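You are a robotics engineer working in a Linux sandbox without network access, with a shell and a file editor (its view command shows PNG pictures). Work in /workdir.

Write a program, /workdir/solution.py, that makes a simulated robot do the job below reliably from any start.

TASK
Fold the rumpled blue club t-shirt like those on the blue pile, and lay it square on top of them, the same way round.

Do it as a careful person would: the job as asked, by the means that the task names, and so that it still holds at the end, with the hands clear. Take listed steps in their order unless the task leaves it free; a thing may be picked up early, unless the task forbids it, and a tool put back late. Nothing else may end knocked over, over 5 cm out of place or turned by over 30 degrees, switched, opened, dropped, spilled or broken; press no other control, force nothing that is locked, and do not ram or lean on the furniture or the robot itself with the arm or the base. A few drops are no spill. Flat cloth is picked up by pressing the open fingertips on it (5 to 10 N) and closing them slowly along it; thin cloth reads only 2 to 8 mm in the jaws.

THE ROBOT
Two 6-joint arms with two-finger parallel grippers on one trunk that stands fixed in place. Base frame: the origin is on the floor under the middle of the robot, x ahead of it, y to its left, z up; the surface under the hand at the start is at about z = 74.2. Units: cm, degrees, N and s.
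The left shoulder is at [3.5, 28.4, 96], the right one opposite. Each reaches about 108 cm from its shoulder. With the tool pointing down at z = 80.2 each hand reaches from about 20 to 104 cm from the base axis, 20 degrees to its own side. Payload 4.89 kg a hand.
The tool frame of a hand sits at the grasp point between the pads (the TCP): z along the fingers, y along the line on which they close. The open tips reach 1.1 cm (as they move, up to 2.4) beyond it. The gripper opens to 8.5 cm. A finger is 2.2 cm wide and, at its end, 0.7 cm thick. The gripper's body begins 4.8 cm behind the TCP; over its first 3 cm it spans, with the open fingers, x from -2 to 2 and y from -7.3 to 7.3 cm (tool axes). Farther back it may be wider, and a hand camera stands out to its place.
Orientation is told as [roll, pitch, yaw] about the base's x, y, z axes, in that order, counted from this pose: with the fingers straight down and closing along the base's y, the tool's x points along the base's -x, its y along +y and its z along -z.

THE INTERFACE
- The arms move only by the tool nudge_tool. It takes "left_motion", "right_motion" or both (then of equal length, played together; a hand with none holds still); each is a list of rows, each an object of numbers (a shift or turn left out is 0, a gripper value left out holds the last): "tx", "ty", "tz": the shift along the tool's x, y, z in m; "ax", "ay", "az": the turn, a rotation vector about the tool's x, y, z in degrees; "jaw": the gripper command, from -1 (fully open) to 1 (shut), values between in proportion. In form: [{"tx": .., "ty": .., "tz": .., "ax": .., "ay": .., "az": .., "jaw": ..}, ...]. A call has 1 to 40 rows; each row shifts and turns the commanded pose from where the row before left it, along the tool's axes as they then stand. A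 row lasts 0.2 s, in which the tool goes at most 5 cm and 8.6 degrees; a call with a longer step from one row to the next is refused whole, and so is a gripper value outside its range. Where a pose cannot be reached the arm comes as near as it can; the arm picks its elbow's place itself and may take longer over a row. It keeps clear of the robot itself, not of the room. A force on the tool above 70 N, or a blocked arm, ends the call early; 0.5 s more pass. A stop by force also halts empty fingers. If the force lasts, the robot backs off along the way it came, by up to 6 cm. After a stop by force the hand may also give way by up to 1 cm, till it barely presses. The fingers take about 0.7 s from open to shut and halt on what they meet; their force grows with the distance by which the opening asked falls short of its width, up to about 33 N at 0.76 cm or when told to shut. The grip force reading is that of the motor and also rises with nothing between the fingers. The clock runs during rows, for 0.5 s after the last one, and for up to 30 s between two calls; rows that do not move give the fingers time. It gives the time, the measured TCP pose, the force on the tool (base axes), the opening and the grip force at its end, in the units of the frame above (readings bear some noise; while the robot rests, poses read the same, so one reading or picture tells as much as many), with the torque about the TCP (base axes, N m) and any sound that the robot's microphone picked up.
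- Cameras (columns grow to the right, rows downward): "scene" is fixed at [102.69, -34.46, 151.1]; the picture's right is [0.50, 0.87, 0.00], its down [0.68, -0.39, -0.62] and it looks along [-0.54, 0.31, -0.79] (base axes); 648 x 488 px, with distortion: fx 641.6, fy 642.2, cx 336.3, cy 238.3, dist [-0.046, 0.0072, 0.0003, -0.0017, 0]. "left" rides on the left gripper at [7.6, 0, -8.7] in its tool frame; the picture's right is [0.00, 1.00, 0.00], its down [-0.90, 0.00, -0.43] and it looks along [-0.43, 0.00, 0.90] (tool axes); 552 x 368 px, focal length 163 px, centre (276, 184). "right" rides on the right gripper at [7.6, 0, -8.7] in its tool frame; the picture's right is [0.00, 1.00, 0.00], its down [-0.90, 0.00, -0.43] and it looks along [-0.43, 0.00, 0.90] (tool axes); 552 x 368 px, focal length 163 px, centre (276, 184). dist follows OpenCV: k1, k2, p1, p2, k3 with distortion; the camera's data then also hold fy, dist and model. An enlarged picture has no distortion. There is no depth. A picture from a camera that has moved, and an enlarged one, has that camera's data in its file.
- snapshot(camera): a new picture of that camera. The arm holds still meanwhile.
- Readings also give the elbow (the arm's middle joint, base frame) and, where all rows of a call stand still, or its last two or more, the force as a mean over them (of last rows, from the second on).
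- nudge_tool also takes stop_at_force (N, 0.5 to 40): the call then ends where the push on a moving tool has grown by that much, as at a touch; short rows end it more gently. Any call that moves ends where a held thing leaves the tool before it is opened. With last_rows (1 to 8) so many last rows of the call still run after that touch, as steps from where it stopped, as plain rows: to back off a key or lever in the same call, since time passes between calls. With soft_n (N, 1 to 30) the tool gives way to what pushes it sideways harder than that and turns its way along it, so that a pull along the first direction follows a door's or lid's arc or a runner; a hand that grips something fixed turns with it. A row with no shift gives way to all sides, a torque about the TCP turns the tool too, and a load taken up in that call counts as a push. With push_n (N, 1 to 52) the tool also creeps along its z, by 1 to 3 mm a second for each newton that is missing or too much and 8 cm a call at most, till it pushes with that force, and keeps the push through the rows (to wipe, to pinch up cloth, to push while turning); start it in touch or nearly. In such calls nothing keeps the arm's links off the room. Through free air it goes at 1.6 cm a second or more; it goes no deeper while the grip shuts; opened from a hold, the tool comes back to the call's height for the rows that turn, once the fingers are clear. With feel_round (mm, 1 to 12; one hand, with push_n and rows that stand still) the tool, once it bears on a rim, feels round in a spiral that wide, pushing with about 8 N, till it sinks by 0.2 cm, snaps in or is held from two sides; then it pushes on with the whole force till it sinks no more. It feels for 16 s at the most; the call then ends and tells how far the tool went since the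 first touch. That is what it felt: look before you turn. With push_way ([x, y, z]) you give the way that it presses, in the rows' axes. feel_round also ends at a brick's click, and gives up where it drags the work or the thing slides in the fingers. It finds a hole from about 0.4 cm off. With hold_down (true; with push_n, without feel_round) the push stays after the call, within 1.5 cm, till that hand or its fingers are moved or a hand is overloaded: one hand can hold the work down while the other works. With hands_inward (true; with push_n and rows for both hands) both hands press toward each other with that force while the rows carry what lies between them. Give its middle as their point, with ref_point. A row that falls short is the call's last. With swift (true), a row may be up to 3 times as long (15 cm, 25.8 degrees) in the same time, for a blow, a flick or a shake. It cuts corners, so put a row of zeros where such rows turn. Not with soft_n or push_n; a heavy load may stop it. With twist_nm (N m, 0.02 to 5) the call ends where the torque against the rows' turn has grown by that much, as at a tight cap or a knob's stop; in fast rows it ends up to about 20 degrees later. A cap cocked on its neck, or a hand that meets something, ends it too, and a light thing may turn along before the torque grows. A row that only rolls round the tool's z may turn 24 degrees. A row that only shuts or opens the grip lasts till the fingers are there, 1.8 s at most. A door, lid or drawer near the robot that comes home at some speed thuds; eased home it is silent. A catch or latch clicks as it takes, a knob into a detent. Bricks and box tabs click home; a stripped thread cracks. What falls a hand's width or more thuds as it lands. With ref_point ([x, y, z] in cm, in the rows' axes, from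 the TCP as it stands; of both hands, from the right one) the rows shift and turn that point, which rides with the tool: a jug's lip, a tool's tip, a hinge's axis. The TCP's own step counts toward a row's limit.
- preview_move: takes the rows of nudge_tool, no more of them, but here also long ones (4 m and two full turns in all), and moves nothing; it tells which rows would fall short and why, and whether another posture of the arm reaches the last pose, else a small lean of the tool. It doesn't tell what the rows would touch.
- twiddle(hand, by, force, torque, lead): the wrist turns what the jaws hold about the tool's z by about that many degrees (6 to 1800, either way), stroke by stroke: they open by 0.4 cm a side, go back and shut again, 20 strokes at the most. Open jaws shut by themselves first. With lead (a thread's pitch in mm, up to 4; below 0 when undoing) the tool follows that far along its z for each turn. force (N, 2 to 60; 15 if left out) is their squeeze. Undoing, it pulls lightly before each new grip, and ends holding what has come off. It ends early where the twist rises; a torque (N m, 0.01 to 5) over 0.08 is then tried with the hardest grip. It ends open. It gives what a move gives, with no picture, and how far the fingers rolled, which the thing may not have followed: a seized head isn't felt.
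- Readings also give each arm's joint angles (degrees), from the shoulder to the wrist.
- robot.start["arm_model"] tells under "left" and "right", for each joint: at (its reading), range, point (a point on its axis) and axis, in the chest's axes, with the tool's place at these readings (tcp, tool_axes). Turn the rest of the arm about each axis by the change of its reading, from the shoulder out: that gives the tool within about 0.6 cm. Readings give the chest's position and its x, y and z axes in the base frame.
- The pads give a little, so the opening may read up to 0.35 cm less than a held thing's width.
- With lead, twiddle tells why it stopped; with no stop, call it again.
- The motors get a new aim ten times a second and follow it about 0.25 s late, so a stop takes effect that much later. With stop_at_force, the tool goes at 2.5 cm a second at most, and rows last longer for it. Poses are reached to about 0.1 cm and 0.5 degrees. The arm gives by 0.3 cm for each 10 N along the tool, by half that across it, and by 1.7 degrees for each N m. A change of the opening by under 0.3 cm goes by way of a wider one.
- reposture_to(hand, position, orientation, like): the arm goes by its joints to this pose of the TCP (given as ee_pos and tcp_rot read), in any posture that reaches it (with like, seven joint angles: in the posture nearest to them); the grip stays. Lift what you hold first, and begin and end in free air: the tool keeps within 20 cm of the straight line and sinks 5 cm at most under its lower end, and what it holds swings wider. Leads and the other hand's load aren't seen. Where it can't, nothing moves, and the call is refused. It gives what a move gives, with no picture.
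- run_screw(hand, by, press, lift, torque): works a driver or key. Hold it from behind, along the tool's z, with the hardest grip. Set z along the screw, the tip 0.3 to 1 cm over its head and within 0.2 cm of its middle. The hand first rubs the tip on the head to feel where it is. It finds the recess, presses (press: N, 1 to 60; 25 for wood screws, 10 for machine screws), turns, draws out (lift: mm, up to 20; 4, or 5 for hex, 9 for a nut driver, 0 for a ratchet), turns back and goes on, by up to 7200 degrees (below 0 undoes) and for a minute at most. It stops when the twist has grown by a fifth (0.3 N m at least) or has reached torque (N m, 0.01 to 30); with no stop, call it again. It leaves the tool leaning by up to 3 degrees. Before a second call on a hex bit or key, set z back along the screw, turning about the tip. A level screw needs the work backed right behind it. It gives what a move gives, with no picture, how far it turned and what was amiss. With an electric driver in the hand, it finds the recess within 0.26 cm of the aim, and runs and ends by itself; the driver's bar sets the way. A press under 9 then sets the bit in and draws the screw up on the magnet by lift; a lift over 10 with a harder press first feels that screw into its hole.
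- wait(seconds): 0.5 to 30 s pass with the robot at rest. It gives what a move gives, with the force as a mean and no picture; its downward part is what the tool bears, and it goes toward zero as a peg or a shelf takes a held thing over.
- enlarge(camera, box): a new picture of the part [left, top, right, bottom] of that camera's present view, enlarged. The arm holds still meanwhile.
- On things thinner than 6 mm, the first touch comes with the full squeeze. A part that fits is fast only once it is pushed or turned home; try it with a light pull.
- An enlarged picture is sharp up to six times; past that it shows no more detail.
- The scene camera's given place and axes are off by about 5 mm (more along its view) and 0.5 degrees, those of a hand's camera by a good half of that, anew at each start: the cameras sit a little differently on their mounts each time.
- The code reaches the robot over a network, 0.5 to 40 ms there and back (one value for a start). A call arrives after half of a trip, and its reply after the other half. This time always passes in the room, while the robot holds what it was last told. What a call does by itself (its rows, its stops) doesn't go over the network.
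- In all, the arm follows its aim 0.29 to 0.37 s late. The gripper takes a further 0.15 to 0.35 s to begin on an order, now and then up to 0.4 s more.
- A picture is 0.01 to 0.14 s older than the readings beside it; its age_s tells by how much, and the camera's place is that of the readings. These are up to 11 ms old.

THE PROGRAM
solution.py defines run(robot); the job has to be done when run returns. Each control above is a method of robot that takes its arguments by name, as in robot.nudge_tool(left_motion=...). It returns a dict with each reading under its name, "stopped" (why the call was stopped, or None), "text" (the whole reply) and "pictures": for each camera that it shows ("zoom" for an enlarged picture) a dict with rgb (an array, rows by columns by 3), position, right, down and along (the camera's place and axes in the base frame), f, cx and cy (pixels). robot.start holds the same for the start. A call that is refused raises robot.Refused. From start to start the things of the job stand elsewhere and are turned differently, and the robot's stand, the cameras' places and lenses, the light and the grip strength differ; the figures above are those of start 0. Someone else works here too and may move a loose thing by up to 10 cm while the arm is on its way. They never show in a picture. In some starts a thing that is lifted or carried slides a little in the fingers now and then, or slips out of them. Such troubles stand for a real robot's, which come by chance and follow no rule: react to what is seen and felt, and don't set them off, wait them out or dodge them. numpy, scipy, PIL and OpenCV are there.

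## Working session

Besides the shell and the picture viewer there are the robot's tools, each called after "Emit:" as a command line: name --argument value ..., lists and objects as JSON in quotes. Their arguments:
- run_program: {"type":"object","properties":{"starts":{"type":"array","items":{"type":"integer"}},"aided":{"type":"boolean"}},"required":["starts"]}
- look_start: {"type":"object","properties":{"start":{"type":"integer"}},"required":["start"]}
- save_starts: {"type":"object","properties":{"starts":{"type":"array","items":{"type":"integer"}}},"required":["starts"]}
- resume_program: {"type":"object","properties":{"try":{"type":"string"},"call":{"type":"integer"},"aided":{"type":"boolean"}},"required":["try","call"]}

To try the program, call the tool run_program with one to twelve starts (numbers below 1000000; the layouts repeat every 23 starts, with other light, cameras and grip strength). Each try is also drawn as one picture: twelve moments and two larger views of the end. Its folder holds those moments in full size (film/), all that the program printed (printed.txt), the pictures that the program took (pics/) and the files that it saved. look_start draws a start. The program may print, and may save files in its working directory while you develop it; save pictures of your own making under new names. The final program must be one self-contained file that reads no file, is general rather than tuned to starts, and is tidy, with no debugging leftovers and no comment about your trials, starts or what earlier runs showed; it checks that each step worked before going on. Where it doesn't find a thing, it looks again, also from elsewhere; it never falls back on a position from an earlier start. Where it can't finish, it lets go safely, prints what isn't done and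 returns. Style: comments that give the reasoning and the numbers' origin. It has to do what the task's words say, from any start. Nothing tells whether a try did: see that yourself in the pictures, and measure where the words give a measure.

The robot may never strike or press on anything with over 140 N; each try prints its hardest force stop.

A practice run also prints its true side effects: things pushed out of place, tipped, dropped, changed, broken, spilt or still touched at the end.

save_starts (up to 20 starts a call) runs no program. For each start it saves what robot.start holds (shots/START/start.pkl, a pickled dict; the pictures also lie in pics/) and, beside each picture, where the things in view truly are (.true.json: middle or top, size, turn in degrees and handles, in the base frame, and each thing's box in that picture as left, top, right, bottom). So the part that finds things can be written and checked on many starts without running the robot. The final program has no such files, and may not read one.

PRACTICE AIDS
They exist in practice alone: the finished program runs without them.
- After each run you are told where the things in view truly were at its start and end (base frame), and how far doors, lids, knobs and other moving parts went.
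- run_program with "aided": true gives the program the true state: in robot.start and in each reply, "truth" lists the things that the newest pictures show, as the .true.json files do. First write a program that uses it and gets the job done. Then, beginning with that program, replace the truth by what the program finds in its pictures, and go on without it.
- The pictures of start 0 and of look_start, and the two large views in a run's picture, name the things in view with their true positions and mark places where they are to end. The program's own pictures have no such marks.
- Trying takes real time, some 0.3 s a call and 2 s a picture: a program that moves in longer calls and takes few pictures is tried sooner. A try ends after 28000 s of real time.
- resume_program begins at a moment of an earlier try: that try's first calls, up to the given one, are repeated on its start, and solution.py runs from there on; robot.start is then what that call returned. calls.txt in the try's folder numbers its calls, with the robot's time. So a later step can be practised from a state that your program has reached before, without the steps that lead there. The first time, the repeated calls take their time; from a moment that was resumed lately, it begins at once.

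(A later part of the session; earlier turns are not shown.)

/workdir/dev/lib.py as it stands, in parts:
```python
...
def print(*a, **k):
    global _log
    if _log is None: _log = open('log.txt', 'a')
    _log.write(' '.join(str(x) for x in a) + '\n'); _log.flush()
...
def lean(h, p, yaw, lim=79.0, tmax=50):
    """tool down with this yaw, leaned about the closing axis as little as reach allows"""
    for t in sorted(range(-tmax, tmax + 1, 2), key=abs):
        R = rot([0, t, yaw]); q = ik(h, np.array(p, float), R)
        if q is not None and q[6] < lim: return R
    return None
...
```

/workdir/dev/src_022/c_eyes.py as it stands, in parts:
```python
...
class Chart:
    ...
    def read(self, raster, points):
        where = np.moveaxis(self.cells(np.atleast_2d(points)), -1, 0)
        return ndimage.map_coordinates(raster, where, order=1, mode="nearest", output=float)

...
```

View /workdir/dev/m.png

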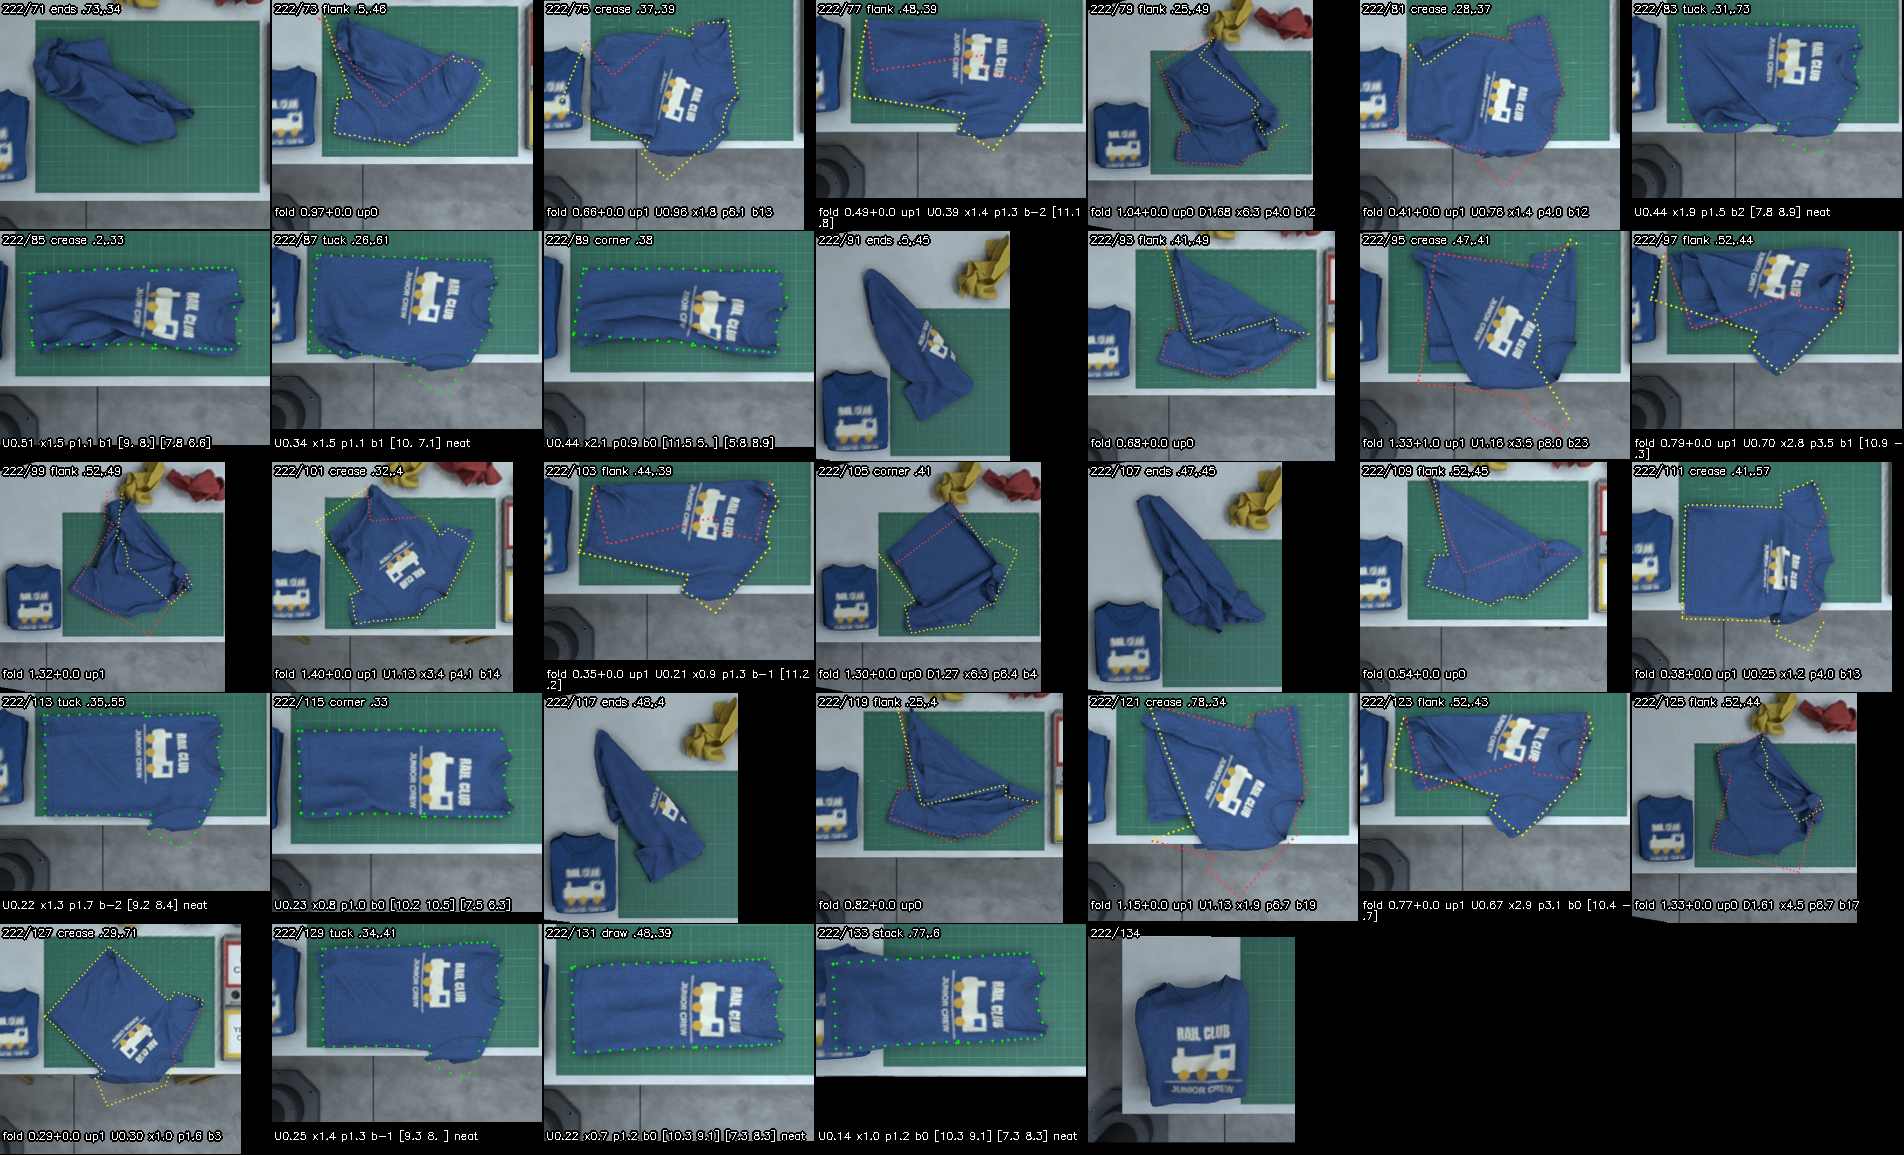

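```bash
cd /workdir; cat src/b_arms.py
```

```text
# ---------------------------------------------------------------- the arms
# A pose is [x, y, z, yaw, lean x, lean y]: the point between the shut fingertips, the turn of
# the upright tool, and how far the fingers then slant towards x and y. Such poses can be
# blended linearly. The jaws close across the yaw; the camera sits against it.

TIP = 2.4                               # shut fingertips beyond the TCP
UPRIGHT = np.diag([-1.0, 1.0, -1.0])    # the tool's axes at no turn
CAMERA = vec(7.6, 0, -8.7 - TIP)        # from the fingertips, in tool axes
# From robot.start["arm_model"]: upper arm, forearm, side step, wrist, wrist to fingertips.
UPPER, FORE, OFFSET, WRIST, TOOL = 42.5, 39.2, 13.4, 10.0, 24.2 + TIP
SPAN = (20.0, UPPER + FORE - 1.2)       # shoulder to wrist, short of folded up and of straight
# Corners of the gripper's body, of the camera and of the flange, from the fingertips.
SHELL = np.vstack([grid([-2, 2], [-5, 5], [-7.2]), grid([10], [-2.5, 2.5], [-9.5, -13]),
                   grid([-4.5, 4.5], [-4.5, 4.5], [-14])])
# Balls on the hand, and the radii of all balls from the shoulder out. They hold the room that
# the robot itself keeps between its arms, as preview_move reports it.
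ON_HAND = np.array([[0, 0, -21], [0, 0, -15], [0, 0, -9.5], [0, 0, -3.5], CAMERA])
RADII = np.float32([7.5, 7, 6.5, 8, 9.7, 8.7, 7.5, 5.8, 5.8, 5.8, 5.8, 6, 5.5, 5.7, 5.5,
                    4.8, 4.8, 5, 3.3, 4])
APART = 1.8                             # the robot refuses a move from 1.3 between the balls
LEANS = np.vstack([size * heading(np.arange(count) * 360 / count) for size, count
                   in ((0, 1), (10, 6), (20, 8), (30, 12), (40, 12), (50, 12), (60, 12))])


def room_between(left, right):
    """The least distance between two sets of balls."""
    squares = (np.sum(left ** 2, -1)[..., None] + np.sum(right ** 2, -1)[..., None, :]
               - 2 * left @ np.swapaxes(right, -1, -2))
    return np.min(np.sqrt(np.maximum(squares, 0)) - RADII[:, None] - RADII, (-1, -2))


def tool_axes(poses):
    poses = np.atleast_2d(poses)
    zero = np.zeros(len(poses))
    lean = Rotation.from_rotvec(np.c_[poses[:, 5], -poses[:, 4], zero], degrees=True)
    yaw = Rotation.from_rotvec(np.c_[zero, zero, poses[:, 3]], degrees=True)
    return (lean * yaw).as_matrix() @ UPRIGHT


def raised(pose, by):
    return pose + vec(0, 0, by, 0, 0, 0)


class Arm:
    """What one arm can reach, worked out for many poses at once."""

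    def __init__(self, side, root):
        self.side, self.root = side, root
        self.ground = lambda points: TABLE

    def distance(self, points):
        return length(points[..., :2] - self.root[:2])

    def solve(self, poses):
        """The elbow-up posture for each pose, and whether it is within the joints' ranges."""
        poses = np.atleast_2d(poses)
        axes = tool_axes(poses)
        tool = axes[:, :, 2]
        hub = poses[:, :3] - TOOL * tool - self.root
        radius = np.maximum(length(hub[:, :2]), OFFSET + 1e-6)
        swing = bearing(hub) + self.side * np.degrees(np.arcsin(OFFSET / radius))
        out = np.c_[heading(swing), np.zeros(len(poses))]
        link = np.cross(tool, np.c_[across(out), np.zeros(len(poses))])
        bent = length(link)             # near 0 the wrist is singular
        link /= np.maximum(bent, 1e-6)[:, None]
        wrist = hub - WRIST * link
        ahead = np.sum(wrist * out, 1)
        span = np.hypot(ahead, wrist[:, 2])
        cosine = (span ** 2 + UPPER ** 2 - FORE ** 2) / (2 * span * UPPER)
        lift = np.arctan2(wrist[:, 2], ahead) + np.arccos(np.clip(cosine, -1, 1))
        up = vec(0, 0, 1)
        elbow = UPPER * (np.cos(lift)[:, None] * out + np.sin(lift)[:, None] * up)
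        fore_end = ahead[:, None] * out + wrist[:, 2:] * up
        joints = np.stack([elbow, fore_end, wrist, hub], 1) + self.root
        # The last joint's turn, counted on past 180 degrees as the pose's yaw is.
        roll = np.degrees(np.arctan2(np.sum(np.cross(link, axes[:, :, 0]) * tool, 1),
                                     -np.sum(link * axes[:, :, 0], 1)))
        rough = poses[:, 3] - self.facing(poses)
        roll = rough + wrap(roll - rough)
        within = ((span > SPAN[0]) & (span < SPAN[1]) & (ahead > 8) & (radius > OFFSET + 6)
                  & (bent > 0.35) & (np.abs(roll) < 168))
        return axes, joints, within

    def facing(self, poses):
        """The yaw at which the last joint stands about in the middle of its range."""
        return bearing(poses[..., :2] - self.root[:2]) + self.side * 12

    def unwound(self, poses):
        """The same poses, with the yaw counted from that middle."""
        poses = np.array(poses, float)
        middle = self.facing(poses)
        poses[..., 3] = middle + wrap(poses[..., 3] - middle)
        return poses

    def fits(self, poses):
        """Within reach, with the gripper's body and camera clear of the table and the pile."""
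        poses = np.atleast_2d(poses)
        axes, _, within = self.solve(poses)
        shell = poses[:, None, :3] + np.einsum("nij,kj->nki", axes, SHELL)
        return within & np.all(shell[..., 2] > self.ground(shell[..., :2]) + 1.2, 1)

    def slants(self, pose):
        """The slants with which the fingertips can be at the pose's place, and their costs:
        best are a small one and the pose's own."""
        leans = np.vstack([pose[4:], turned(LEANS, bearing(pose[:2] - self.root[:2]))])
        poses = np.c_[np.tile(pose[:4], (len(leans), 1)), leans]
        middle = self.facing(pose)
        poses[:, 3] = np.clip(pose[3], middle - 155, middle + 155)
        # Slanted jaws need more height to open.
        lowest = self.ground(pose[:2]) + 1 + 1.2 * np.sin(np.radians(length(leans)))
        poses[:, 2] = np.maximum(pose[2], lowest)
        costs = (length(leans) / 30) ** 2 + (length(leans - pose[4:]) / 20) ** 2
        good = self.fits(poses)
        return poses[good], costs[good]

    def reaching(self, pose):
        """The pose, slanted as its reach needs, and failing that drawn in or pushed out."""
        out = unit(pose[:2] - self.root[:2])
        for shift in sorted(range(-40, 25, 2), key=abs):
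            poses, costs = self.slants(pose + vec(*shift * out, 0, 0, 0, 0))
            if len(poses):
                return poses[0] if self.fits(pose)[0] else poses[np.argmin(costs)]
        raise Mishap("a pose is out of reach")

    def stretch(self, points, z):
        """The distance at table height that is as hard to reach as these points at height z."""
        return self.distance(points) + 0.4 * max(z - 90, 0)

    def rough(self, points, z):
        """Poses at these points with about the outward slant that their distance needs."""
        lean = np.interp(self.stretch(points, z), [88, 95, 100, 104, 107], [0, 14, 27, 40, 55])
        return np.c_[points, np.full(len(points), z), self.facing(points),
                     lean[:, None] * heading(bearing(points - self.root[:2]))]

    def balls(self, poses):
        """Centres of the balls that cover the arm, for each pose."""
        poses = np.atleast_2d(poses)
        axes, joints, _ = self.solve(poses)
        elbow, fore_end, wrist, hub = np.moveaxis(joints, 1, 0)
        # The upper arm lies as far to the side of the forearm as the wrist does.
        inward = at_height(-self.side * OFFSET * across(heading(bearing(fore_end - self.root))), 0)
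        links = ([self.root + inward + k * (elbow - self.root) for k in np.linspace(0, 1, 6)]
                 + [elbow + k * (fore_end - elbow) for k in np.linspace(0, 1, 6)]
                 + [(fore_end + wrist) / 2, wrist, hub])
        hand = poses[:, None, :3] + np.einsum("nij,kj->nki", axes, ON_HAND)
        return np.float32(np.concatenate([np.stack(links, 1), hand], 1))


class Rig:
    """The robot's arms and cameras, in a working frame that can be laid on the mat."""

    def __init__(self, robot):
        self.robot, self.reading = robot, robot.start
        self.opening = {h: robot.start[h + "_grip_width"] for h in HANDS}
        self.set_frame(vec(0, 0), 0)

    def set_frame(self, origin, angle):
        self.origin = vec(*origin, 0)
        self.turn = Rotation.from_euler("z", -angle, degrees=True).as_matrix()
        start = self.robot.start
        self.arms = {}
        for hand, side in zip(HANDS, (1, -1)):
            root = vec(*start["chest position"]) + start["arm_model"][hand]["point"][0]
            self.arms[hand] = Arm(side, self.local(root))
        self.aim = {h: self.arms[h].unwound(self.measured(h)) for h in HANDS}

    def local(self, point):
        return self.turn @ (np.asarray(point, float) - self.origin)

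    def measured(self, hand):
        turn = Rotation.from_euler("xyz", self.reading[hand + "_tcp_rot"], degrees=True)
        axes = self.turn @ turn.as_matrix() @ UPRIGHT
        tool = axes[:, 2]
        lean = unit(tool[:2]) * np.degrees(np.arccos(np.clip(-tool[2], -1, 1)))
        upright = Rotation.from_rotvec([-lean[1], lean[0], 0], degrees=True).as_matrix() @ axes
        return vec(*self.local(self.reading[hand + "_ee_pos"]) + TIP * tool,
                   bearing(-upright[:, 0]), *lean)

    def force(self, hand):
        return self.turn @ self.reading[hand + "_wrist_force"]

    def width(self, hand):
        return self.reading[hand + "_grip_width"]

    def idle(self, hand):
        """Beside the trunk and well above the table, out of the other hand's view and way."""
        arm = self.arms[hand]
        place = self.local([38, 56 * arm.side, 108])
        return arm.unwound(vec(*place, bearing(self.turn[:, 0]), 0, 0))

    def gap(self, left, right):
        """The least room between the two arms, for each pair of poses."""
        return room_between(self.arms["left"].balls(left), self.arms["right"].balls(right))

    def best_pair(self, options):
        """From poses and costs by hand, the cheapest that keep the arms apart, and their cost.
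        A hand that is not named is idle."""
        sets = [options.get(h) or (self.idle(h)[None], np.zeros(1)) for h in HANDS]
        costs = sets[0][1][:, None] + sets[1][1]
        best = None, np.inf
        if costs.size:
            left, right = (self.arms[h].balls(poses) for h, (poses, _) in zip(HANDS, sets))
            order = np.argsort(costs, axis=None)[:6000]
            for batch in np.split(order, [4, 60, 400, 1500, 3000]):
                if not len(batch) or costs.flat[batch[0]] >= best[1]:
                    break
                i, j = np.unravel_index(batch, costs.shape)
                room = room_between(left[i], right[j])
                # Some room to spare is wanted for the way there.
                tight = 0.12 * np.maximum(6 - room, 0) ** 2
                totals = np.where(room < APART, np.inf, costs[i, j] + tight)
                k = np.argmin(totals)
                if totals[k] < best[1]:
                    poses = dict(left=sets[0][0][i[k]], right=sets[1][0][j[k]])
                    best = {h: poses[h] for h in options}, totals[k]
        return best

    def together(self, wanted):
        """The wanted poses, slanted so that they are within reach and apart, and failing that
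        all shifted alike. Also gives the length of that shift."""
        for size in (0, 1.5, 3, 5, 8, 12, 17, 23):
            found = [self.best_pair({h: self.arms[h].slants(pose + vec(*shift, 0, 0, 0, 0))
                                     for h, pose in wanted.items()})
                     for shift in size * heading(np.arange(0, 360, 45 if size else 360))]
            poses, _ = min(found, key=lambda pair: pair[1])
            if poses:
                return poses, size
        raise Mishap("the hands cannot be there together")

    def sweep(self, poses, stations):
        """The poses that take one hand, or two as if joined by a bar, through stations:
        (middle, height, turn from now, span or None). Also gives a cost for all that had to
        be slanted or shifted. Long stretches are divided, so that a turn goes round."""
        places = np.array([pose[:2] for pose in poses.values()])
        middle = places.mean(0)
        spokes = dict(zip(poses, (0.5 * unit(place - middle) for place in places)))
        yaws = {h: pose[3] for h, pose in poses.items()}
        last = vec(*middle, np.mean([pose[2] for pose in poses.values()]), 0,
                   length(places[0] - places[-1]))
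        path, cost = [], 0.0
        for place, z, turn, span in stations:
            station = vec(*place, z, turn, span or last[4])
            pieces = max(length(station[:3] - last[:3]) / 14.5, abs(station[3] - last[3]) / 17)
            for state in np.linspace(last, station, int(pieces) + 2)[1:]:
                wanted = {h: vec(*state[:2] + turned(spokes[h], state[3]) * state[4], state[2],
                                 yaws[h] + state[3], *turned(pose[4:], state[3] - last[3]))
                          for h, pose in poses.items()}
                before, (poses, shift) = poses, self.together(wanted)
                halfway = {h: (before[h] + poses[h]) / 2 for h in poses}
                if len(poses) == 2 and self.gap(**halfway)[0] < APART:
                    path.append(self.together(halfway)[0])
                    cost += 1
                path.append(poses)
                # High up a shift does no harm; low down it moves the cloth on the table.
                cost += shift * np.interp(state[2] - TABLE, [8, 35], [1, 0.1])
                cost += 0.1 * sum((length(pose[4:]) / 30) ** 2 for pose in poses.values())
                last = state
        return path, cost

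    def rows(self, hand, start, end, count, opening):
        poses = np.linspace(start, end, count + 1)
        axes = tool_axes(poses)
        shifts = np.diff(poses[:, :3] - TIP * axes[:, :, 2], axis=0) / 100
        shifts = np.einsum("nji,nj->ni", axes[:-1], shifts)
        turns = Rotation.from_matrix(axes[:-1].transpose(0, 2, 1) @ axes[1:]).as_rotvec(True)
        rows = [dict(zip(("tx", "ty", "tz", "ax", "ay", "az"), map(float, row)))
                for row in np.c_[shifts, turns].round(6)]
        opening = self.opening[hand] if opening is None else opening
        for row, width in zip(rows, np.linspace(self.opening[hand], opening, count + 1)[1:]):
            row["jaw"] = float(np.clip(1 - width / 4.25, -1, 1))
        self.opening[hand] = opening
        return rows

    def move(self, *legs, **options):
        """Play legs in one go. A leg gives poses by hand, and may give "opening" (of these
        hands' jaws, in cm), "step" (cm a row) and "rows" (the least number of them).
        Returns why the robot stopped early, if it did."""
        hands = [h for h in HANDS if any(h in leg for leg in legs)]
        rows = {h: [] for h in hands}
        for leg in legs:
            ends = {h: leg.get(h, self.aim[h]) for h in hands}
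            count = leg.get("rows", 1)
            for hand, end in ends.items():
                change = end - self.aim[hand]
                turn = abs(change[3]) + length(change[4:])
                shift = length(change[:3]) + TIP * np.radians(length(change[4:]))
                count = max(count, int(np.ceil(max(shift / leg.get("step", 4.9), turn / 8.5))))
            for hand, end in ends.items():
                opening = leg.get("opening") if hand in leg else None
                rows[hand] += self.rows(hand, self.aim[hand], end, count, opening)
                self.aim[hand] = end
        for first in range(0, len(rows[hands[0]]), 40):
            motions = {h + "_motion": rows[h][first:first + 40] for h in hands}
            try:
                self.reading = self.robot.nudge_tool(**motions, **options)
            except self.robot.Refused as refusal:
                self.reading = dict(self.reading, stopped=f"refused: {refusal}")
            if self.reading["stopped"]:
                break
        dev_move(self, hands, len(rows[hands[0]]), options)  # DEV
        stopped = self.reading["stopped"]
        for hand in hands:
            pose, aim = self.measured(hand), self.aim[hand]
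            pose[3] = aim[3] + wrap(pose[3] - aim[3])
            if not stopped and length(pose[:3] - aim[:3]) > 2.0:
                stopped = "fell short"
            # Rows are relative, so small errors add up; only a loaded arm is off its aim.
            if stopped or "push_n" in options or length(self.force(hand)) < 2.5:
                self.aim[hand] = pose
        return stopped

    def route(self, hand, end):
        """Waypoints through free air: up, across and down."""
        arm, start = self.arms[hand], self.aim[hand]
        ends = np.array([start, end])
        ends[:, 2] = np.maximum(ends[:, 2], TABLE + 10)     # over the pile and the heap
        return np.array([start] + [arm.reaching(p) for p in np.linspace(*ends, 5)] + [end])

    def travel(self, ends, opening=None, detour=True):
        """Empty hands to their poses: together if they keep apart, else one after the other,
        else by way of their idle places."""
        routes = {h: self.route(h, ends[h]) if h in ends else np.tile(self.aim[h], (7, 1))
                  for h in HANDS}
        left, right = routes["left"], routes["right"]
        stay = lambda pose: np.tile(pose, (6, 1))
        orders = [(left, right),
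                  (np.vstack([left, stay(left[-1])]), np.vstack([stay(right[0]), right])),
                  (np.vstack([stay(left[0]), left]), np.vstack([right, stay(right[-1])]))]
        dense = lambda poses: np.linspace(poses[:-1], poses[1:], 4)[1:].reshape(-1, 6)
        rooms = [min(self.gap(dense(a), dense(b)).min(), APART) for a, b in orders]
        if max(rooms) < 0.5 and detour and len(ends) == 2:
            self.travel({h: self.idle(h) for h in HANDS}, detour=False)
            return self.travel(ends, opening, detour=False)
        if max(rooms) < min(-1, self.gap(left[0], right[0])[0] - 1):
            raise Mishap("the arms would meet")
        poses = dict(zip(HANDS, orders[int(np.argmax(rooms))]))
        legs = [{h: poses[h][k] for h in ends} for k in range(1, len(poses["left"]))
                if any(length(poses[h][k] - poses[h][k - 1]) > 0.01 for h in ends)]
        legs = legs or [dict(ends)]
        legs[min(1, len(legs) - 1)]["opening"] = opening
        stopped = self.move(*legs)
        if stopped:
            raise Mishap("on the way: " + stopped)

    def part(self):
        """Step the arms apart; once they are close, the robot refuses any way that is not."""
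        steps = np.diag([3.0, 3, 3, 15, 8, 8])
        steps = np.vstack([steps, -steps[[0, 1, 3, 4, 5]]])     # any way but down
        for _ in range(4):
            if self.gap(**self.aim)[0] > APART + 4:
                break
            near = {h: self.aim[h] + steps for h in HANDS}
            left, right = (np.vstack([self.aim[h], near[h][self.arms[h].fits(near[h])]]) for h in HANDS)
            room = room_between(self.arms["left"].balls(left)[:, None], self.arms["right"].balls(right))
            i, j = np.unravel_index(np.argmax(room), room.shape)
            self.move(dict(left=left[i], right=right[j]))

    def camera(self, picture):
        """A picture with its camera's place and axes in the working frame."""
        axes = {k: self.turn @ picture[k] for k in ("right", "down", "along")}
        return dict(picture, position=self.local(picture["position"]), **axes)
```

```bash
cd /workdir; cat > dev/tucks.py <<'E'
import sys,glob,re,numpy as np
num=lambda x:[float(v) for v in re.findall(r'-?\d+\.?\d*',x)]
for run in sys.argv[1:]:
  for d in sorted(glob.glob(f'runs/{run}_start*'),key=lambda d:int(d.split('start')[1])):
    L=open(d+'/log.txt').read().split('\n'); st=None; s=int(d.split('start')[1])
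    for i,l in enumerate(L):
        if l.startswith('STATE'): st=l
        if l.startswith('STEP tuck'):
            G=[num(x) for x in re.findall(r'\[.*?\]',l)]
            af=next((m for m in L[i:] if m.startswith('STATE')),'')
            w=next((m for m in L[i:] if 'push_n' in m),''); w=re.findall(r' w(0\.\d+)',w)
            f=lambda x:' '.join(str(num(c)) for c in re.findall(r'\[.*?\]',x))
            G=np.array(G); line=np.degrees(np.arctan2(*(G[0,:2]-G[1,:2])[::-1]))
            ask=(G[:,3]-line+90)%180-90; lean=np.hypot(G[:,4],G[:,5])
            print(run,s,f'L{s%23}',st.split()[1],f(st),'->',f(af),'neat' if 'neat' in af else 'BAD ',re.findall(r'[UD]\d\.\d+',af),'at',G[:,:2].round().tolist(),'askew',ask.round(),'lean',lean.round(),w)
E
python3 dev/tucks.py 020 021 022
```

```text
020 52 L6 23 [9.0, 9.3] -> [9.8, 9.7] [8.5, 8.1] neat ['U0.14'] at [[11.0, -6.0], [17.0, -43.0]] askew [0. 0.] lean [10.  0.] ['0.67', '0.39']
020 63 L17 14 [8.5, 8.0] -> [9.2, 10.0] [8.9, 8.6] neat ['U0.20'] at [[31.0, -10.0], [3.0, -34.0]] askew [-0. -0.] lean [0. 0.] ['0.48', '0.54']
020 68 L22 17 [8.1, 7.5] -> [9.4, 8.3] [8.6, 9.1] neat ['U0.13'] at [[19.0, -3.0], [32.0, -38.0]] askew [-0. -0.] lean [20.  0.] ['0.34', '0.42']
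020 69 L0 29 [8.3, 8.4] -> [8.0, 9.4] [9.8, 8.2] neat ['U0.17'] at [[4.0, -10.0], [38.0, -22.0]] askew [-0. -0.] lean [0. 0.] ['0.59', '0.78']
020 70 L1 16 [10.0, 7.4] -> [6.9, 11.2] [11.2, 6.1] neat ['U0.20'] at [[12.0, -5.0], [20.0, -42.0]] askew [0. 0.] lean [0. 0.] ['0.45', '0.37']
020 71 L2 23 [7.7, 7.7] -> [9.0, 8.8] [9.0, 8.8] neat ['U0.19'] at [[7.0, -6.0], [7.0, -43.0]] askew [0. 0.] lean [10.  0.] ['0.39', '0.56']
020 72 L3 18 [10.3, 6.9] -> [9.8, 11.2] [8.2, 6.4] neat ['U0.26'] at [[43.0, -9.0], [8.0, -20.0]] askew [-0. -0.] lean [0. 0.] ['0.36', '0.54']
020 74 L5 23 [8.7, 6.3] -> [8.8, 8.2] [9.1, 9.6] neat ['U0.33'] at [[40.0, -9.0], [5.0, -20.0]] askew [0. 0.] lean [0. 0.] ['0.72', '0.45']
020 83 L14 16 [8.5, 8.4] -> [8.7, 10.6] [9.5, 7.3] neat ['U0.13'] at [[6.0, -8.0], [18.0, -44.0]] askew [0. 0.] lean [0. 5.] ['0.49', '0.41']
020 101 L9 17 [8.1, 9.0] -> [9.7, 7.7] [7.6, 9.6] neat ['U0.26'] at [[6.0, -7.0], [12.0, -44.0]] askew [0. 0.] lean [0. 5.] ['0.36', '0.34']
020 105 L13 15 [7.8, 7.8] -> [8.4, 9.7] [8.2, 7.8] neat ['U0.29'] at [[2.0, -38.0], [39.0, -38.0]] askew [0. 0.] lean [5. 5.] ['0.53', '0.74']
021 207 L0 15 [8.6, 7.4] -> [9.9, 10.6] [7.3, 5.3] BAD  ['U0.46'] at [[9.0, -8.0], [7.0, -43.0]] askew [-0. -0.] lean [0. 0.] ['0.68', '0.72']
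021 207 L0 29 [9.7, 8.8] -> [7.2, 10.3] [10.7, 7.9] neat ['U0.18'] at [[26.0, -7.0], [13.0, -43.0]] askew [0. 0.] lean [0. 0.] ['0.47', '0.4']
021 208 L1 26 [8.4, 9.0] -> [9.0, 9.6] [8.8, 8.8] neat ['U0.14'] at [[6.0, -10.0], [25.0, -44.0]] askew [0. 0.] lean [ 0. 10.] ['0.34', '0.62']
021 209 L2 19 [9.3, 7.6] -> [9.5, 9.4] [7.1, 8.1] neat ['U0.21'] at [[5.0, -7.0], [11.0, -44.0]] askew [-0. -0.] lean [10.  0.] ['0.41', '0.46']
021 210 L3 14 [9.4, 6.6] -> [8.2, 10.6] [10.2, 5.9] neat ['U0.17'] at [[39.0, -11.0], [2.0, -12.0]] askew [-0. -0.] lean [0. 0.] ['0.44', '0.63']
021 211 L4 27 [7.8, 8.1] -> [9.0, 9.1] [8.6, 8.5] neat ['U0.12'] at [[6.0, -4.0], [5.0, -42.0]] askew [0. 0.] lean [10.  0.] ['0.41', '0.41']
021 212 L5 16 [8.4, 8.8] -> [9.4, 9.0] [7.8, 9.0] neat ['U0.20'] at [[5.0, -5.0], [11.0, -42.0]] askew [-0. -0.] lean [0. 0.] ['0.35', '0.38']
021 213 L6 23 [8.7, 9.8] -> [9.1, 10.5] [8.4, 8.5] neat ['U0.12'] at [[13.0, -10.0], [26.0, -44.0]] askew [0. 0.] lean [15.  0.] ['0.36', '0.65']
021 214 L7 15 [8.8, 7.7] -> [8.7, 8.1] [9.7, 8.9] neat ['U0.19'] at [[13.0, -9.0], [32.0, -39.0]] askew [-0. -0.] lean [0. 0.] ['0.44', '0.36']
021 215 L8 14 [7.9, 7.2] -> [8.6, 10.0] [9.0, 8.2] neat ['U0.31'] at [[41.0, -9.0], [6.0, -20.0]] askew [-0. -0.] lean [0. 0.] ['0.53', '0.66']
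021 216 L9 18 [6.3, 7.4] -> [7.3, 7.3] [9.3, 9.4] neat ['U0.36'] at [[9.0, -4.0], [9.0, -41.0]] askew [0. 0.] lean [0. 0.] ['0.37', '0.3']
021 217 L10 57 [8.5, 6.7] -> [9.1, 8.2] [8.7, 9.1] neat ['U0.16'] at [[9.0, -8.0], [20.0, -43.0]] askew [-0. -0.] lean [0. 0.] ['0.38', '0.32']
021 218 L11 13 [8.1, 7.3] -> [9.2, 10.8] [7.8, 6.8] neat ['U0.39'] at [[8.0, -15.0], [36.0, -37.0]] askew [-0. -0.] lean [0. 0.] ['0.26', '0.41']
022 219 L12 15 [10.4, 6.8] -> [7.3, 9.4] [10.8, 7.8] neat ['U0.15'] at [[12.0, -3.0], [20.0, -40.0]] askew [0. 0.] lean [0. 0.] ['0.34', '0.51']
022 220 L13 15 [7.7, 7.9] -> [9.4, 9.3] [7.9, 8.2] neat ['U0.11'] at [[2.0, -22.0], [38.0, -28.0]] askew [0. 0.] lean [0. 0.] ['0.56', '0.44']
022 221 L14 14 [9.0, 9.0] -> [8.8, 11.9] [8.7, 7.0] neat ['U0.20'] at [[35.0, -11.0], [10.0, -40.0]] askew [0. 0.] lean [0. 0.] ['0.62', '0.7']
022 222 L15 32 [8.1, 6.2] -> [9.2, 7.4] [9.0, 10.3] neat ['U0.17'] at [[36.0, -14.0], [6.0, -34.0]] askew [15.  0.] lean [15.  0.] ['0.34', '0.37']
022 222 L15 55 [9.0, 8.2] -> [11.4, 11.0] [7.0, 5.6] BAD  ['U0.29'] at [[7.0, -6.0], [7.0, -42.0]] askew [0. 0.] lean [0. 0.] ['0.4', '0.34']
022 222 L15 83 [7.8, 8.9] -> [9.0, 8.0] [7.8, 6.6] BAD  ['U0.51'] at [[6.0, -7.0], [6.0, -42.0]] askew [-0. -0.] lean [0. 0.] ['0.31', '0.73']
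022 222 L15 87 [10.0, 7.1] -> [11.5, 5.0] [5.8, 8.9] BAD  ['U0.44'] at [[7.0, -4.0], [4.0, -41.0]] askew [0. 0.] lean [0. 0.] ['0.26', '0.61']
022 222 L15 113 [9.2, 8.4] -> [10.2, 10.5] [7.5, 6.3] BAD  ['U0.23'] at [[7.0, -5.0], [7.0, -42.0]] askew [-0. -0.] lean [0. 0.] ['0.35', '0.55']
022 222 L15 129 [9.3, 8.0] -> [10.3, 9.1] [7.3, 8.3] neat ['U0.22'] at [[7.0, -6.0], [7.0, -43.0]] askew [0. 0.] lean [0. 0.] ['0.34', '0.41']
022 223 L16 33 [10.6, 7.7] -> [9.7, 8.9] [7.9, 7.3] neat ['U0.33'] at [[25.0, -10.0], [31.0, -47.0]] askew [-0. -0.] lean [0. 0.] ['0.36', '0.45']
022 224 L17 58 [9.0, 8.5] -> [9.5, 7.4] [9.4, 10.3] neat ['U0.16'] at [[21.0, -4.0], [4.0, -38.0]] askew [0. 0.] lean [0. 0.] ['0.64', '0.48']
022 225 L18 15 [9.9, 7.8] -> [10.3, 8.7] [7.4, 8.4] neat ['U0.14'] at [[11.0, -6.0], [22.0, -42.0]] askew [0. 0.] lean [0. 0.] ['0.58', '0.36']
022 226 L19 14 [9.4, 7.5] -> [8.5, 9.4] [10.0, 8.1] neat ['U0.14'] at [[39.0, -15.0], [2.0, -16.0]] askew [0. 0.] lean [0. 0.] ['0.38', '0.34']
022 227 L20 16 [8.9, 6.0] -> [7.9, 9.6] [9.2, 7.7] neat ['U0.37'] at [[35.0, -12.0], [10.0, -39.0]] askew [-0. -0.] lean [0. 0.] ['0.36', '0.61']
022 228 L21 14 [9.0, 8.3] -> [9.1, 10.3] [9.3, 7.9] neat ['U0.17'] at [[35.0, -9.0], [11.0, -38.0]] askew [0. 0.] lean [0. 0.] ['0.53', '0.38']
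022 229 L22 17 [10.3, 7.9] -> [6.8, 8.6] [11.2, 9.3] neat ['U0.10'] at [[2.0, -3.0], [4.0, -39.0]] askew [0. 0.] lean [10.  0.] ['0.53', '0.54']
022 229 L22 36 [8.8, 7.6] -> [7.2, 10.2] [10.5, 6.7] neat ['U0.17'] at [[5.0, -4.0], [5.0, -41.0]] askew [-0. -0.] lean [10.  0.] ['0.36', '0.47']
022 232 L2 25 [7.9, 7.2] -> [8.1, 8.5] [9.3, 9.2] neat ['U0.25'] at [[4.0, -6.0], [10.0, -42.0]] askew [-0. -0.] lean [10.  0.] ['0.33', '0.32']
022 232 L2 41 [8.5, 8.5] -> [8.1, 8.6] [9.6, 9.4] neat ['U0.26'] at [[6.0, -5.0], [7.0, -42.0]] askew [-0. -0.] lean [5. 0.] ['0.55', '0.36']
```

```bash
cd /workdir; grep -nE "^(STEP|SQUARE|  halving|  option (draw|stack))|STATE" runs/022_start232/log.txt | tail -24; echo; awk '/STEP draw/{n++} n==2' runs/022_start232/log.txt | cut -c1-260; python3 dev/pre.py 022 232 229 222 224
```

```text
269:STATE 33 A525 P36 U1.42 x4.8 p-0.1 b-15 
271:STEP ends left [5.4, -2.6, 74.2, -73.6, 0.0, -0.0] right [14.2, -32.3, 74.2, -73.6, 0.0, -0.0]
287:STATE 35 A1134 P0 D1.11 x3.0 p6.4 b9 
288:STATE 35 A1134 P0 fold 0.92+0.0 up0 D1.11 x3.0 p6.4 b9 
290:STEP flank left [9.5, -7.8, 74.6, -21.0, 18.7, -7.2] right [35.6, -3.4, 74.2, 9.0, 0.0, 0.0]
306:STATE 37 A1257 P106 U1.18 x4.2 p3.7 b-2 
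307:STATE 37 A1257 P106 fold 0.51+0.0 up1 U1.18 x4.2 p3.7 b-2 
310:STEP crease left [5.0, -13.2, 74.7, -64.4, 10.8, -22.5] right [19.6, -43.8, 74.2, -64.4, 0.0, -0.0]
326:STATE 39 A1125 P107 U0.36 x1.5 p1.0 b-2 [11.7  7.3]
327:STATE 39 A1125 P107 fold 0.44+0.0 up1 U0.36 x1.5 p1.0 b-2 [11.7  7.3]
329:STEP crease left [20.0, -6.1, 74.7, 109.0, 8.1, -23.6] right [22.3, -42.0, 74.2, -86.0, 0.0, -0.0]
345:STATE 41 A1039 P109 U0.22 x0.7 p0.4 b1 [8.5 8.5] neat
347:STEP tuck left [5.8, -4.8, 74.3, -88.8, 0.1, -5.0] right [6.6, -42.3, 74.2, -88.8, 0.0, -0.0]
359:STATE 43 A782 P106 U0.26 x1.0 p0.5 b-0 [8.1 8.6] [9.6 9.4] neat
363:  halving [111.2] (np.int64(20), -1) [13.6]
364:  option draw [[18.9, -5.1], [6.5, -5.3]] 20 5.0
365:STEP draw left [19.1, -5.8, 74.7, 105.9, 6.8, -24.0] right [7.1, -5.3, 74.5, 0.9, 15.0, 0.2]
374:STATE 45 A438 P0 U0.64 x1.5 p0.5 b-0 [8.1 8.6] [9.6 9.4] neat
375:  option stack [[7.8, -0.6], [16.1, -1.2]] 18.8
376:  option stack [[7.3, -0.5], [16.6, -1.2]] 18.1
377:  option stack [[6.8, -0.5], [17.1, -1.3]] 17.4
378:  option stack [[6.2, -0.4], [17.7, -1.3]] 16.6
379:STEP stack left [8.5, -0.6, 74.7, -4.4, 24.9, -1.9] right [15.4, -1.1, 74.8, -4.4, -34.9, 2.7]
389:SQUARE turn 0.1 shift 0.3 print 0.5 off 0.5 overhang 0.0 area 411.7

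STEP draw left [19.1, -5.8, 74.7, 105.9, 6.8, -24.0] right [7.1, -5.3, 74.5, 0.9, 15.0, 0.2]
   [ 731.7 real  3956] n=24    | l [19.1, -6.0, 85.1, 105.8, 6.7, -24.5] err 0.5 F [0.6, 0.0, -0.5] w5.07 g0.2 | r [7.2, -5.4, 84.5, 0.8, 15.0, 0.1] err 0.2 F [0.5, -0.9, 0.2] w4.97 g0.2
   [ 734.0 real  3964] n=4    | l [18.9, -5.6, 75.2, 105.7, 6.7, -23.8] err 0.2 F [0.9, 0.6, -0.1] w5.07 g0.1 | r [7.1, -5.2, 75.1, 0.8, 15.0, 0.1] err 0.1 F [0.4, 0.0, 0.2] w4.97 g0.1
   [ 738.7 real  3999] n=7 {'push_n': 8.0}   | l [19.0, -6.3, 75.0, 106.0, 7.1, -24.4] err 0.6 F [-4.4, 1.0, 8.4] w0.46 g34.2 | r [7.4, -5.4, 74.7, 1.0, 15.5, 0.1] err 0.5 F [1.7, -1.8, 8.4] w0.64 g25.2
   [ 739.8 real  4009] n=2    | l [19.1, -5.6, 76.1, 105.8, 6.5, -23.7] err 0.6 F [-4.1, -0.7, 0.2] w0.46 g33.9 | r [7.1, -5.3, 76.2, 0.9, 15.0, 0.5] err 0.3 F [3.8, -0.5, 0.6] w0.62 g24.8
   [ 742.7 real  4037] n=11    | l [18.5, 14.7, 79.2, 105.8, -3.8, -9.2] err 0.5 F [-3.6, -0.4, 0.6] w0.46 g33.5 | r [6.4, 15.1, 79.6, 0.9, 19.9, 0.4] err 0.1 F [3.9, 0.2, 0.9] w0.62 g24.7
   [ 745.3 real  4055] n=4    | l [18.5, 16.2, 87.3, 105.7, -3.4, -9.3] err 0.4 F [0.9, -0.2, -0.4] w3.52 g0.0 | r [6.1, 16.4, 87.8, 0.9, 19.7, 0.7] err 0.4 F [-0.5, -0.6, -0.1] w3.53 g0.1
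   [ 750.1 real  4060] n=20    | l [-3.8, 92.5, 108.1, 0.1, 0.0, -0.2] err 0.2 F [0.2, 0.0, -0.8] w3.52 g0.0 | r [19.8, -2.7, 93.4, 0.3, -3.8, -0.2] err 0.3 F [-0.4, -0.3, -0.2] w3.53 g0.0
view 45 eye [12.9, -2.7, 104.9]
STATE 45 A438 P0 U0.64 x1.5 p0.5 b-0 [8.1 8.6] [9.6 9.4] neat
  option stack [[7.8, -0.6], [16.1, -1.2]] 18.8
  option stack [[7.3, -0.5], [16.6, -1.2]] 18.1
  option stack [[6.8, -0.5], [17.1, -1.3]] 17.4
  option stack [[6.2, -0.4], [17.7, -1.3]] 16.6
STEP stack left [8.5, -0.6, 74.7, -4.4, 24.9, -1.9] right [15.4, -1.1, 74.8, -4.4, -34.9, 2.7]
   [ 755.1 real  4063] n=20    | l [8.5, -0.5, 84.2, -4.1, 24.8, -1.1] err 0.5 F [-0.5, -0.2, 0.3] w5.03 g0.0 | r [15.3, -1.1, 85.0, -4.6, -35.2, 2.7] err 0.2 F [0.5, 1.2, 0.0] w5.05 g0.0
   [ 756.6 real  4073] n=4    | l [8.4, -0.6, 75.3, -4.6, 25.0, -2.3] err 0.1 F [0.2, 0.3, 1.8] w5.03 g0.1 | r [15.5, -1.1, 75.4, -4.6, -34.7, 2.9] err 0.1 F [0.1, -2.0, 1.8] w5.05 g0.2
   [ 761.0 real  4122] n=7 {'push_n': 8.0}   | l [9.0, -0.4, 75.0, -4.4, 25.1, -1.7] err 0.6 F [1.6, 7.2, 9.9] w0.68 g22.6 | r [15.1, -1.0, 75.1, -4.6, -35.0, 2.8] err 0.5 F [-0.7, 2.3, 8.7] w0.61 g20.4
   [ 762.9 real  4138] n=2    | l [8.3, -0.8, 76.2, -4.3, 24.6, -2.3] err 0.6 F [1.9, 0.8, -0.4] w0.48 g34.0 | r [15.3, -1.2, 76.4, -4.2, -35.0, 2.6] err 0.4 F [-1.4, 0.4, 0.5] w0.49 g33.5
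   [ 769.7 real  4189] n=26    | l [28.2, 15.5, 102.3, -89.3, -7.7, -28.8] err 0.1 F [-0.2, -2.1, -0.1] w0.43 g33.4 | r [28.2, 8.5, 102.3, -89.2, 9.5, 28.6] err 0.2 F [-0.0, 1.0, -1.8] w0.44 g34.1
   [ 773.0 real  4216] n=13    | l [4.4, 15.1, 79.9, -89.4, -7.2, -29.2] err 0.3 F [2.2, -1.2, 3.2] w0.5 g33.6 | r [4.2, 8.0, 79.9, -89.2, 5.7, 29.3] err 0.2 F [-0.6, 0.7, 1.4] w0.44 g33.1
   [ 775.7 real  4234] n=4    | l [2.6, 15.1, 87.7, -89.2, -7.6, -29.3] err 0.2 F [-0.1, -0.1, -0.1] w3.47 g0.0 | r [2.6, 7.8, 87.9, -89.2, 5.7, 29.3] err 0.2 F [-0.4, 0.5, 0.5] w3.53 g0.0
   [ 780.4 real  4238] n=20    | l [-3.3, 92.5, 108.2, -0.3, 0.1, -0.3] err 0.4 F [0.8, -0.3, 0.3] w3.47 g0.1 | r [20.5, 11.9, 104.2, 0.2, -4.1, 0.1] err 0.3 F [-0.7, 0.9, -0.3] w3.53 g0.0
view 46 eye [13.7, 11.9, 115.8]
SQUARE turn 0.1 shift 0.3 print 0.5 off 0.5 overhang 0.0 area 411.7
   [ 783.7 real  4240] n=12    | l [-3.6, 92.7, 108.1, 0.0, -0.0, 0.4] err 0.1 F [0.5, -0.2, 0.6] w3.47 g0.0 | r [-3.9, -19.3, 108.1, -0.4, -0.1, 0.4] err 0.3 F [0.1, -0.4, 0.6] w3.53 g0.0
```

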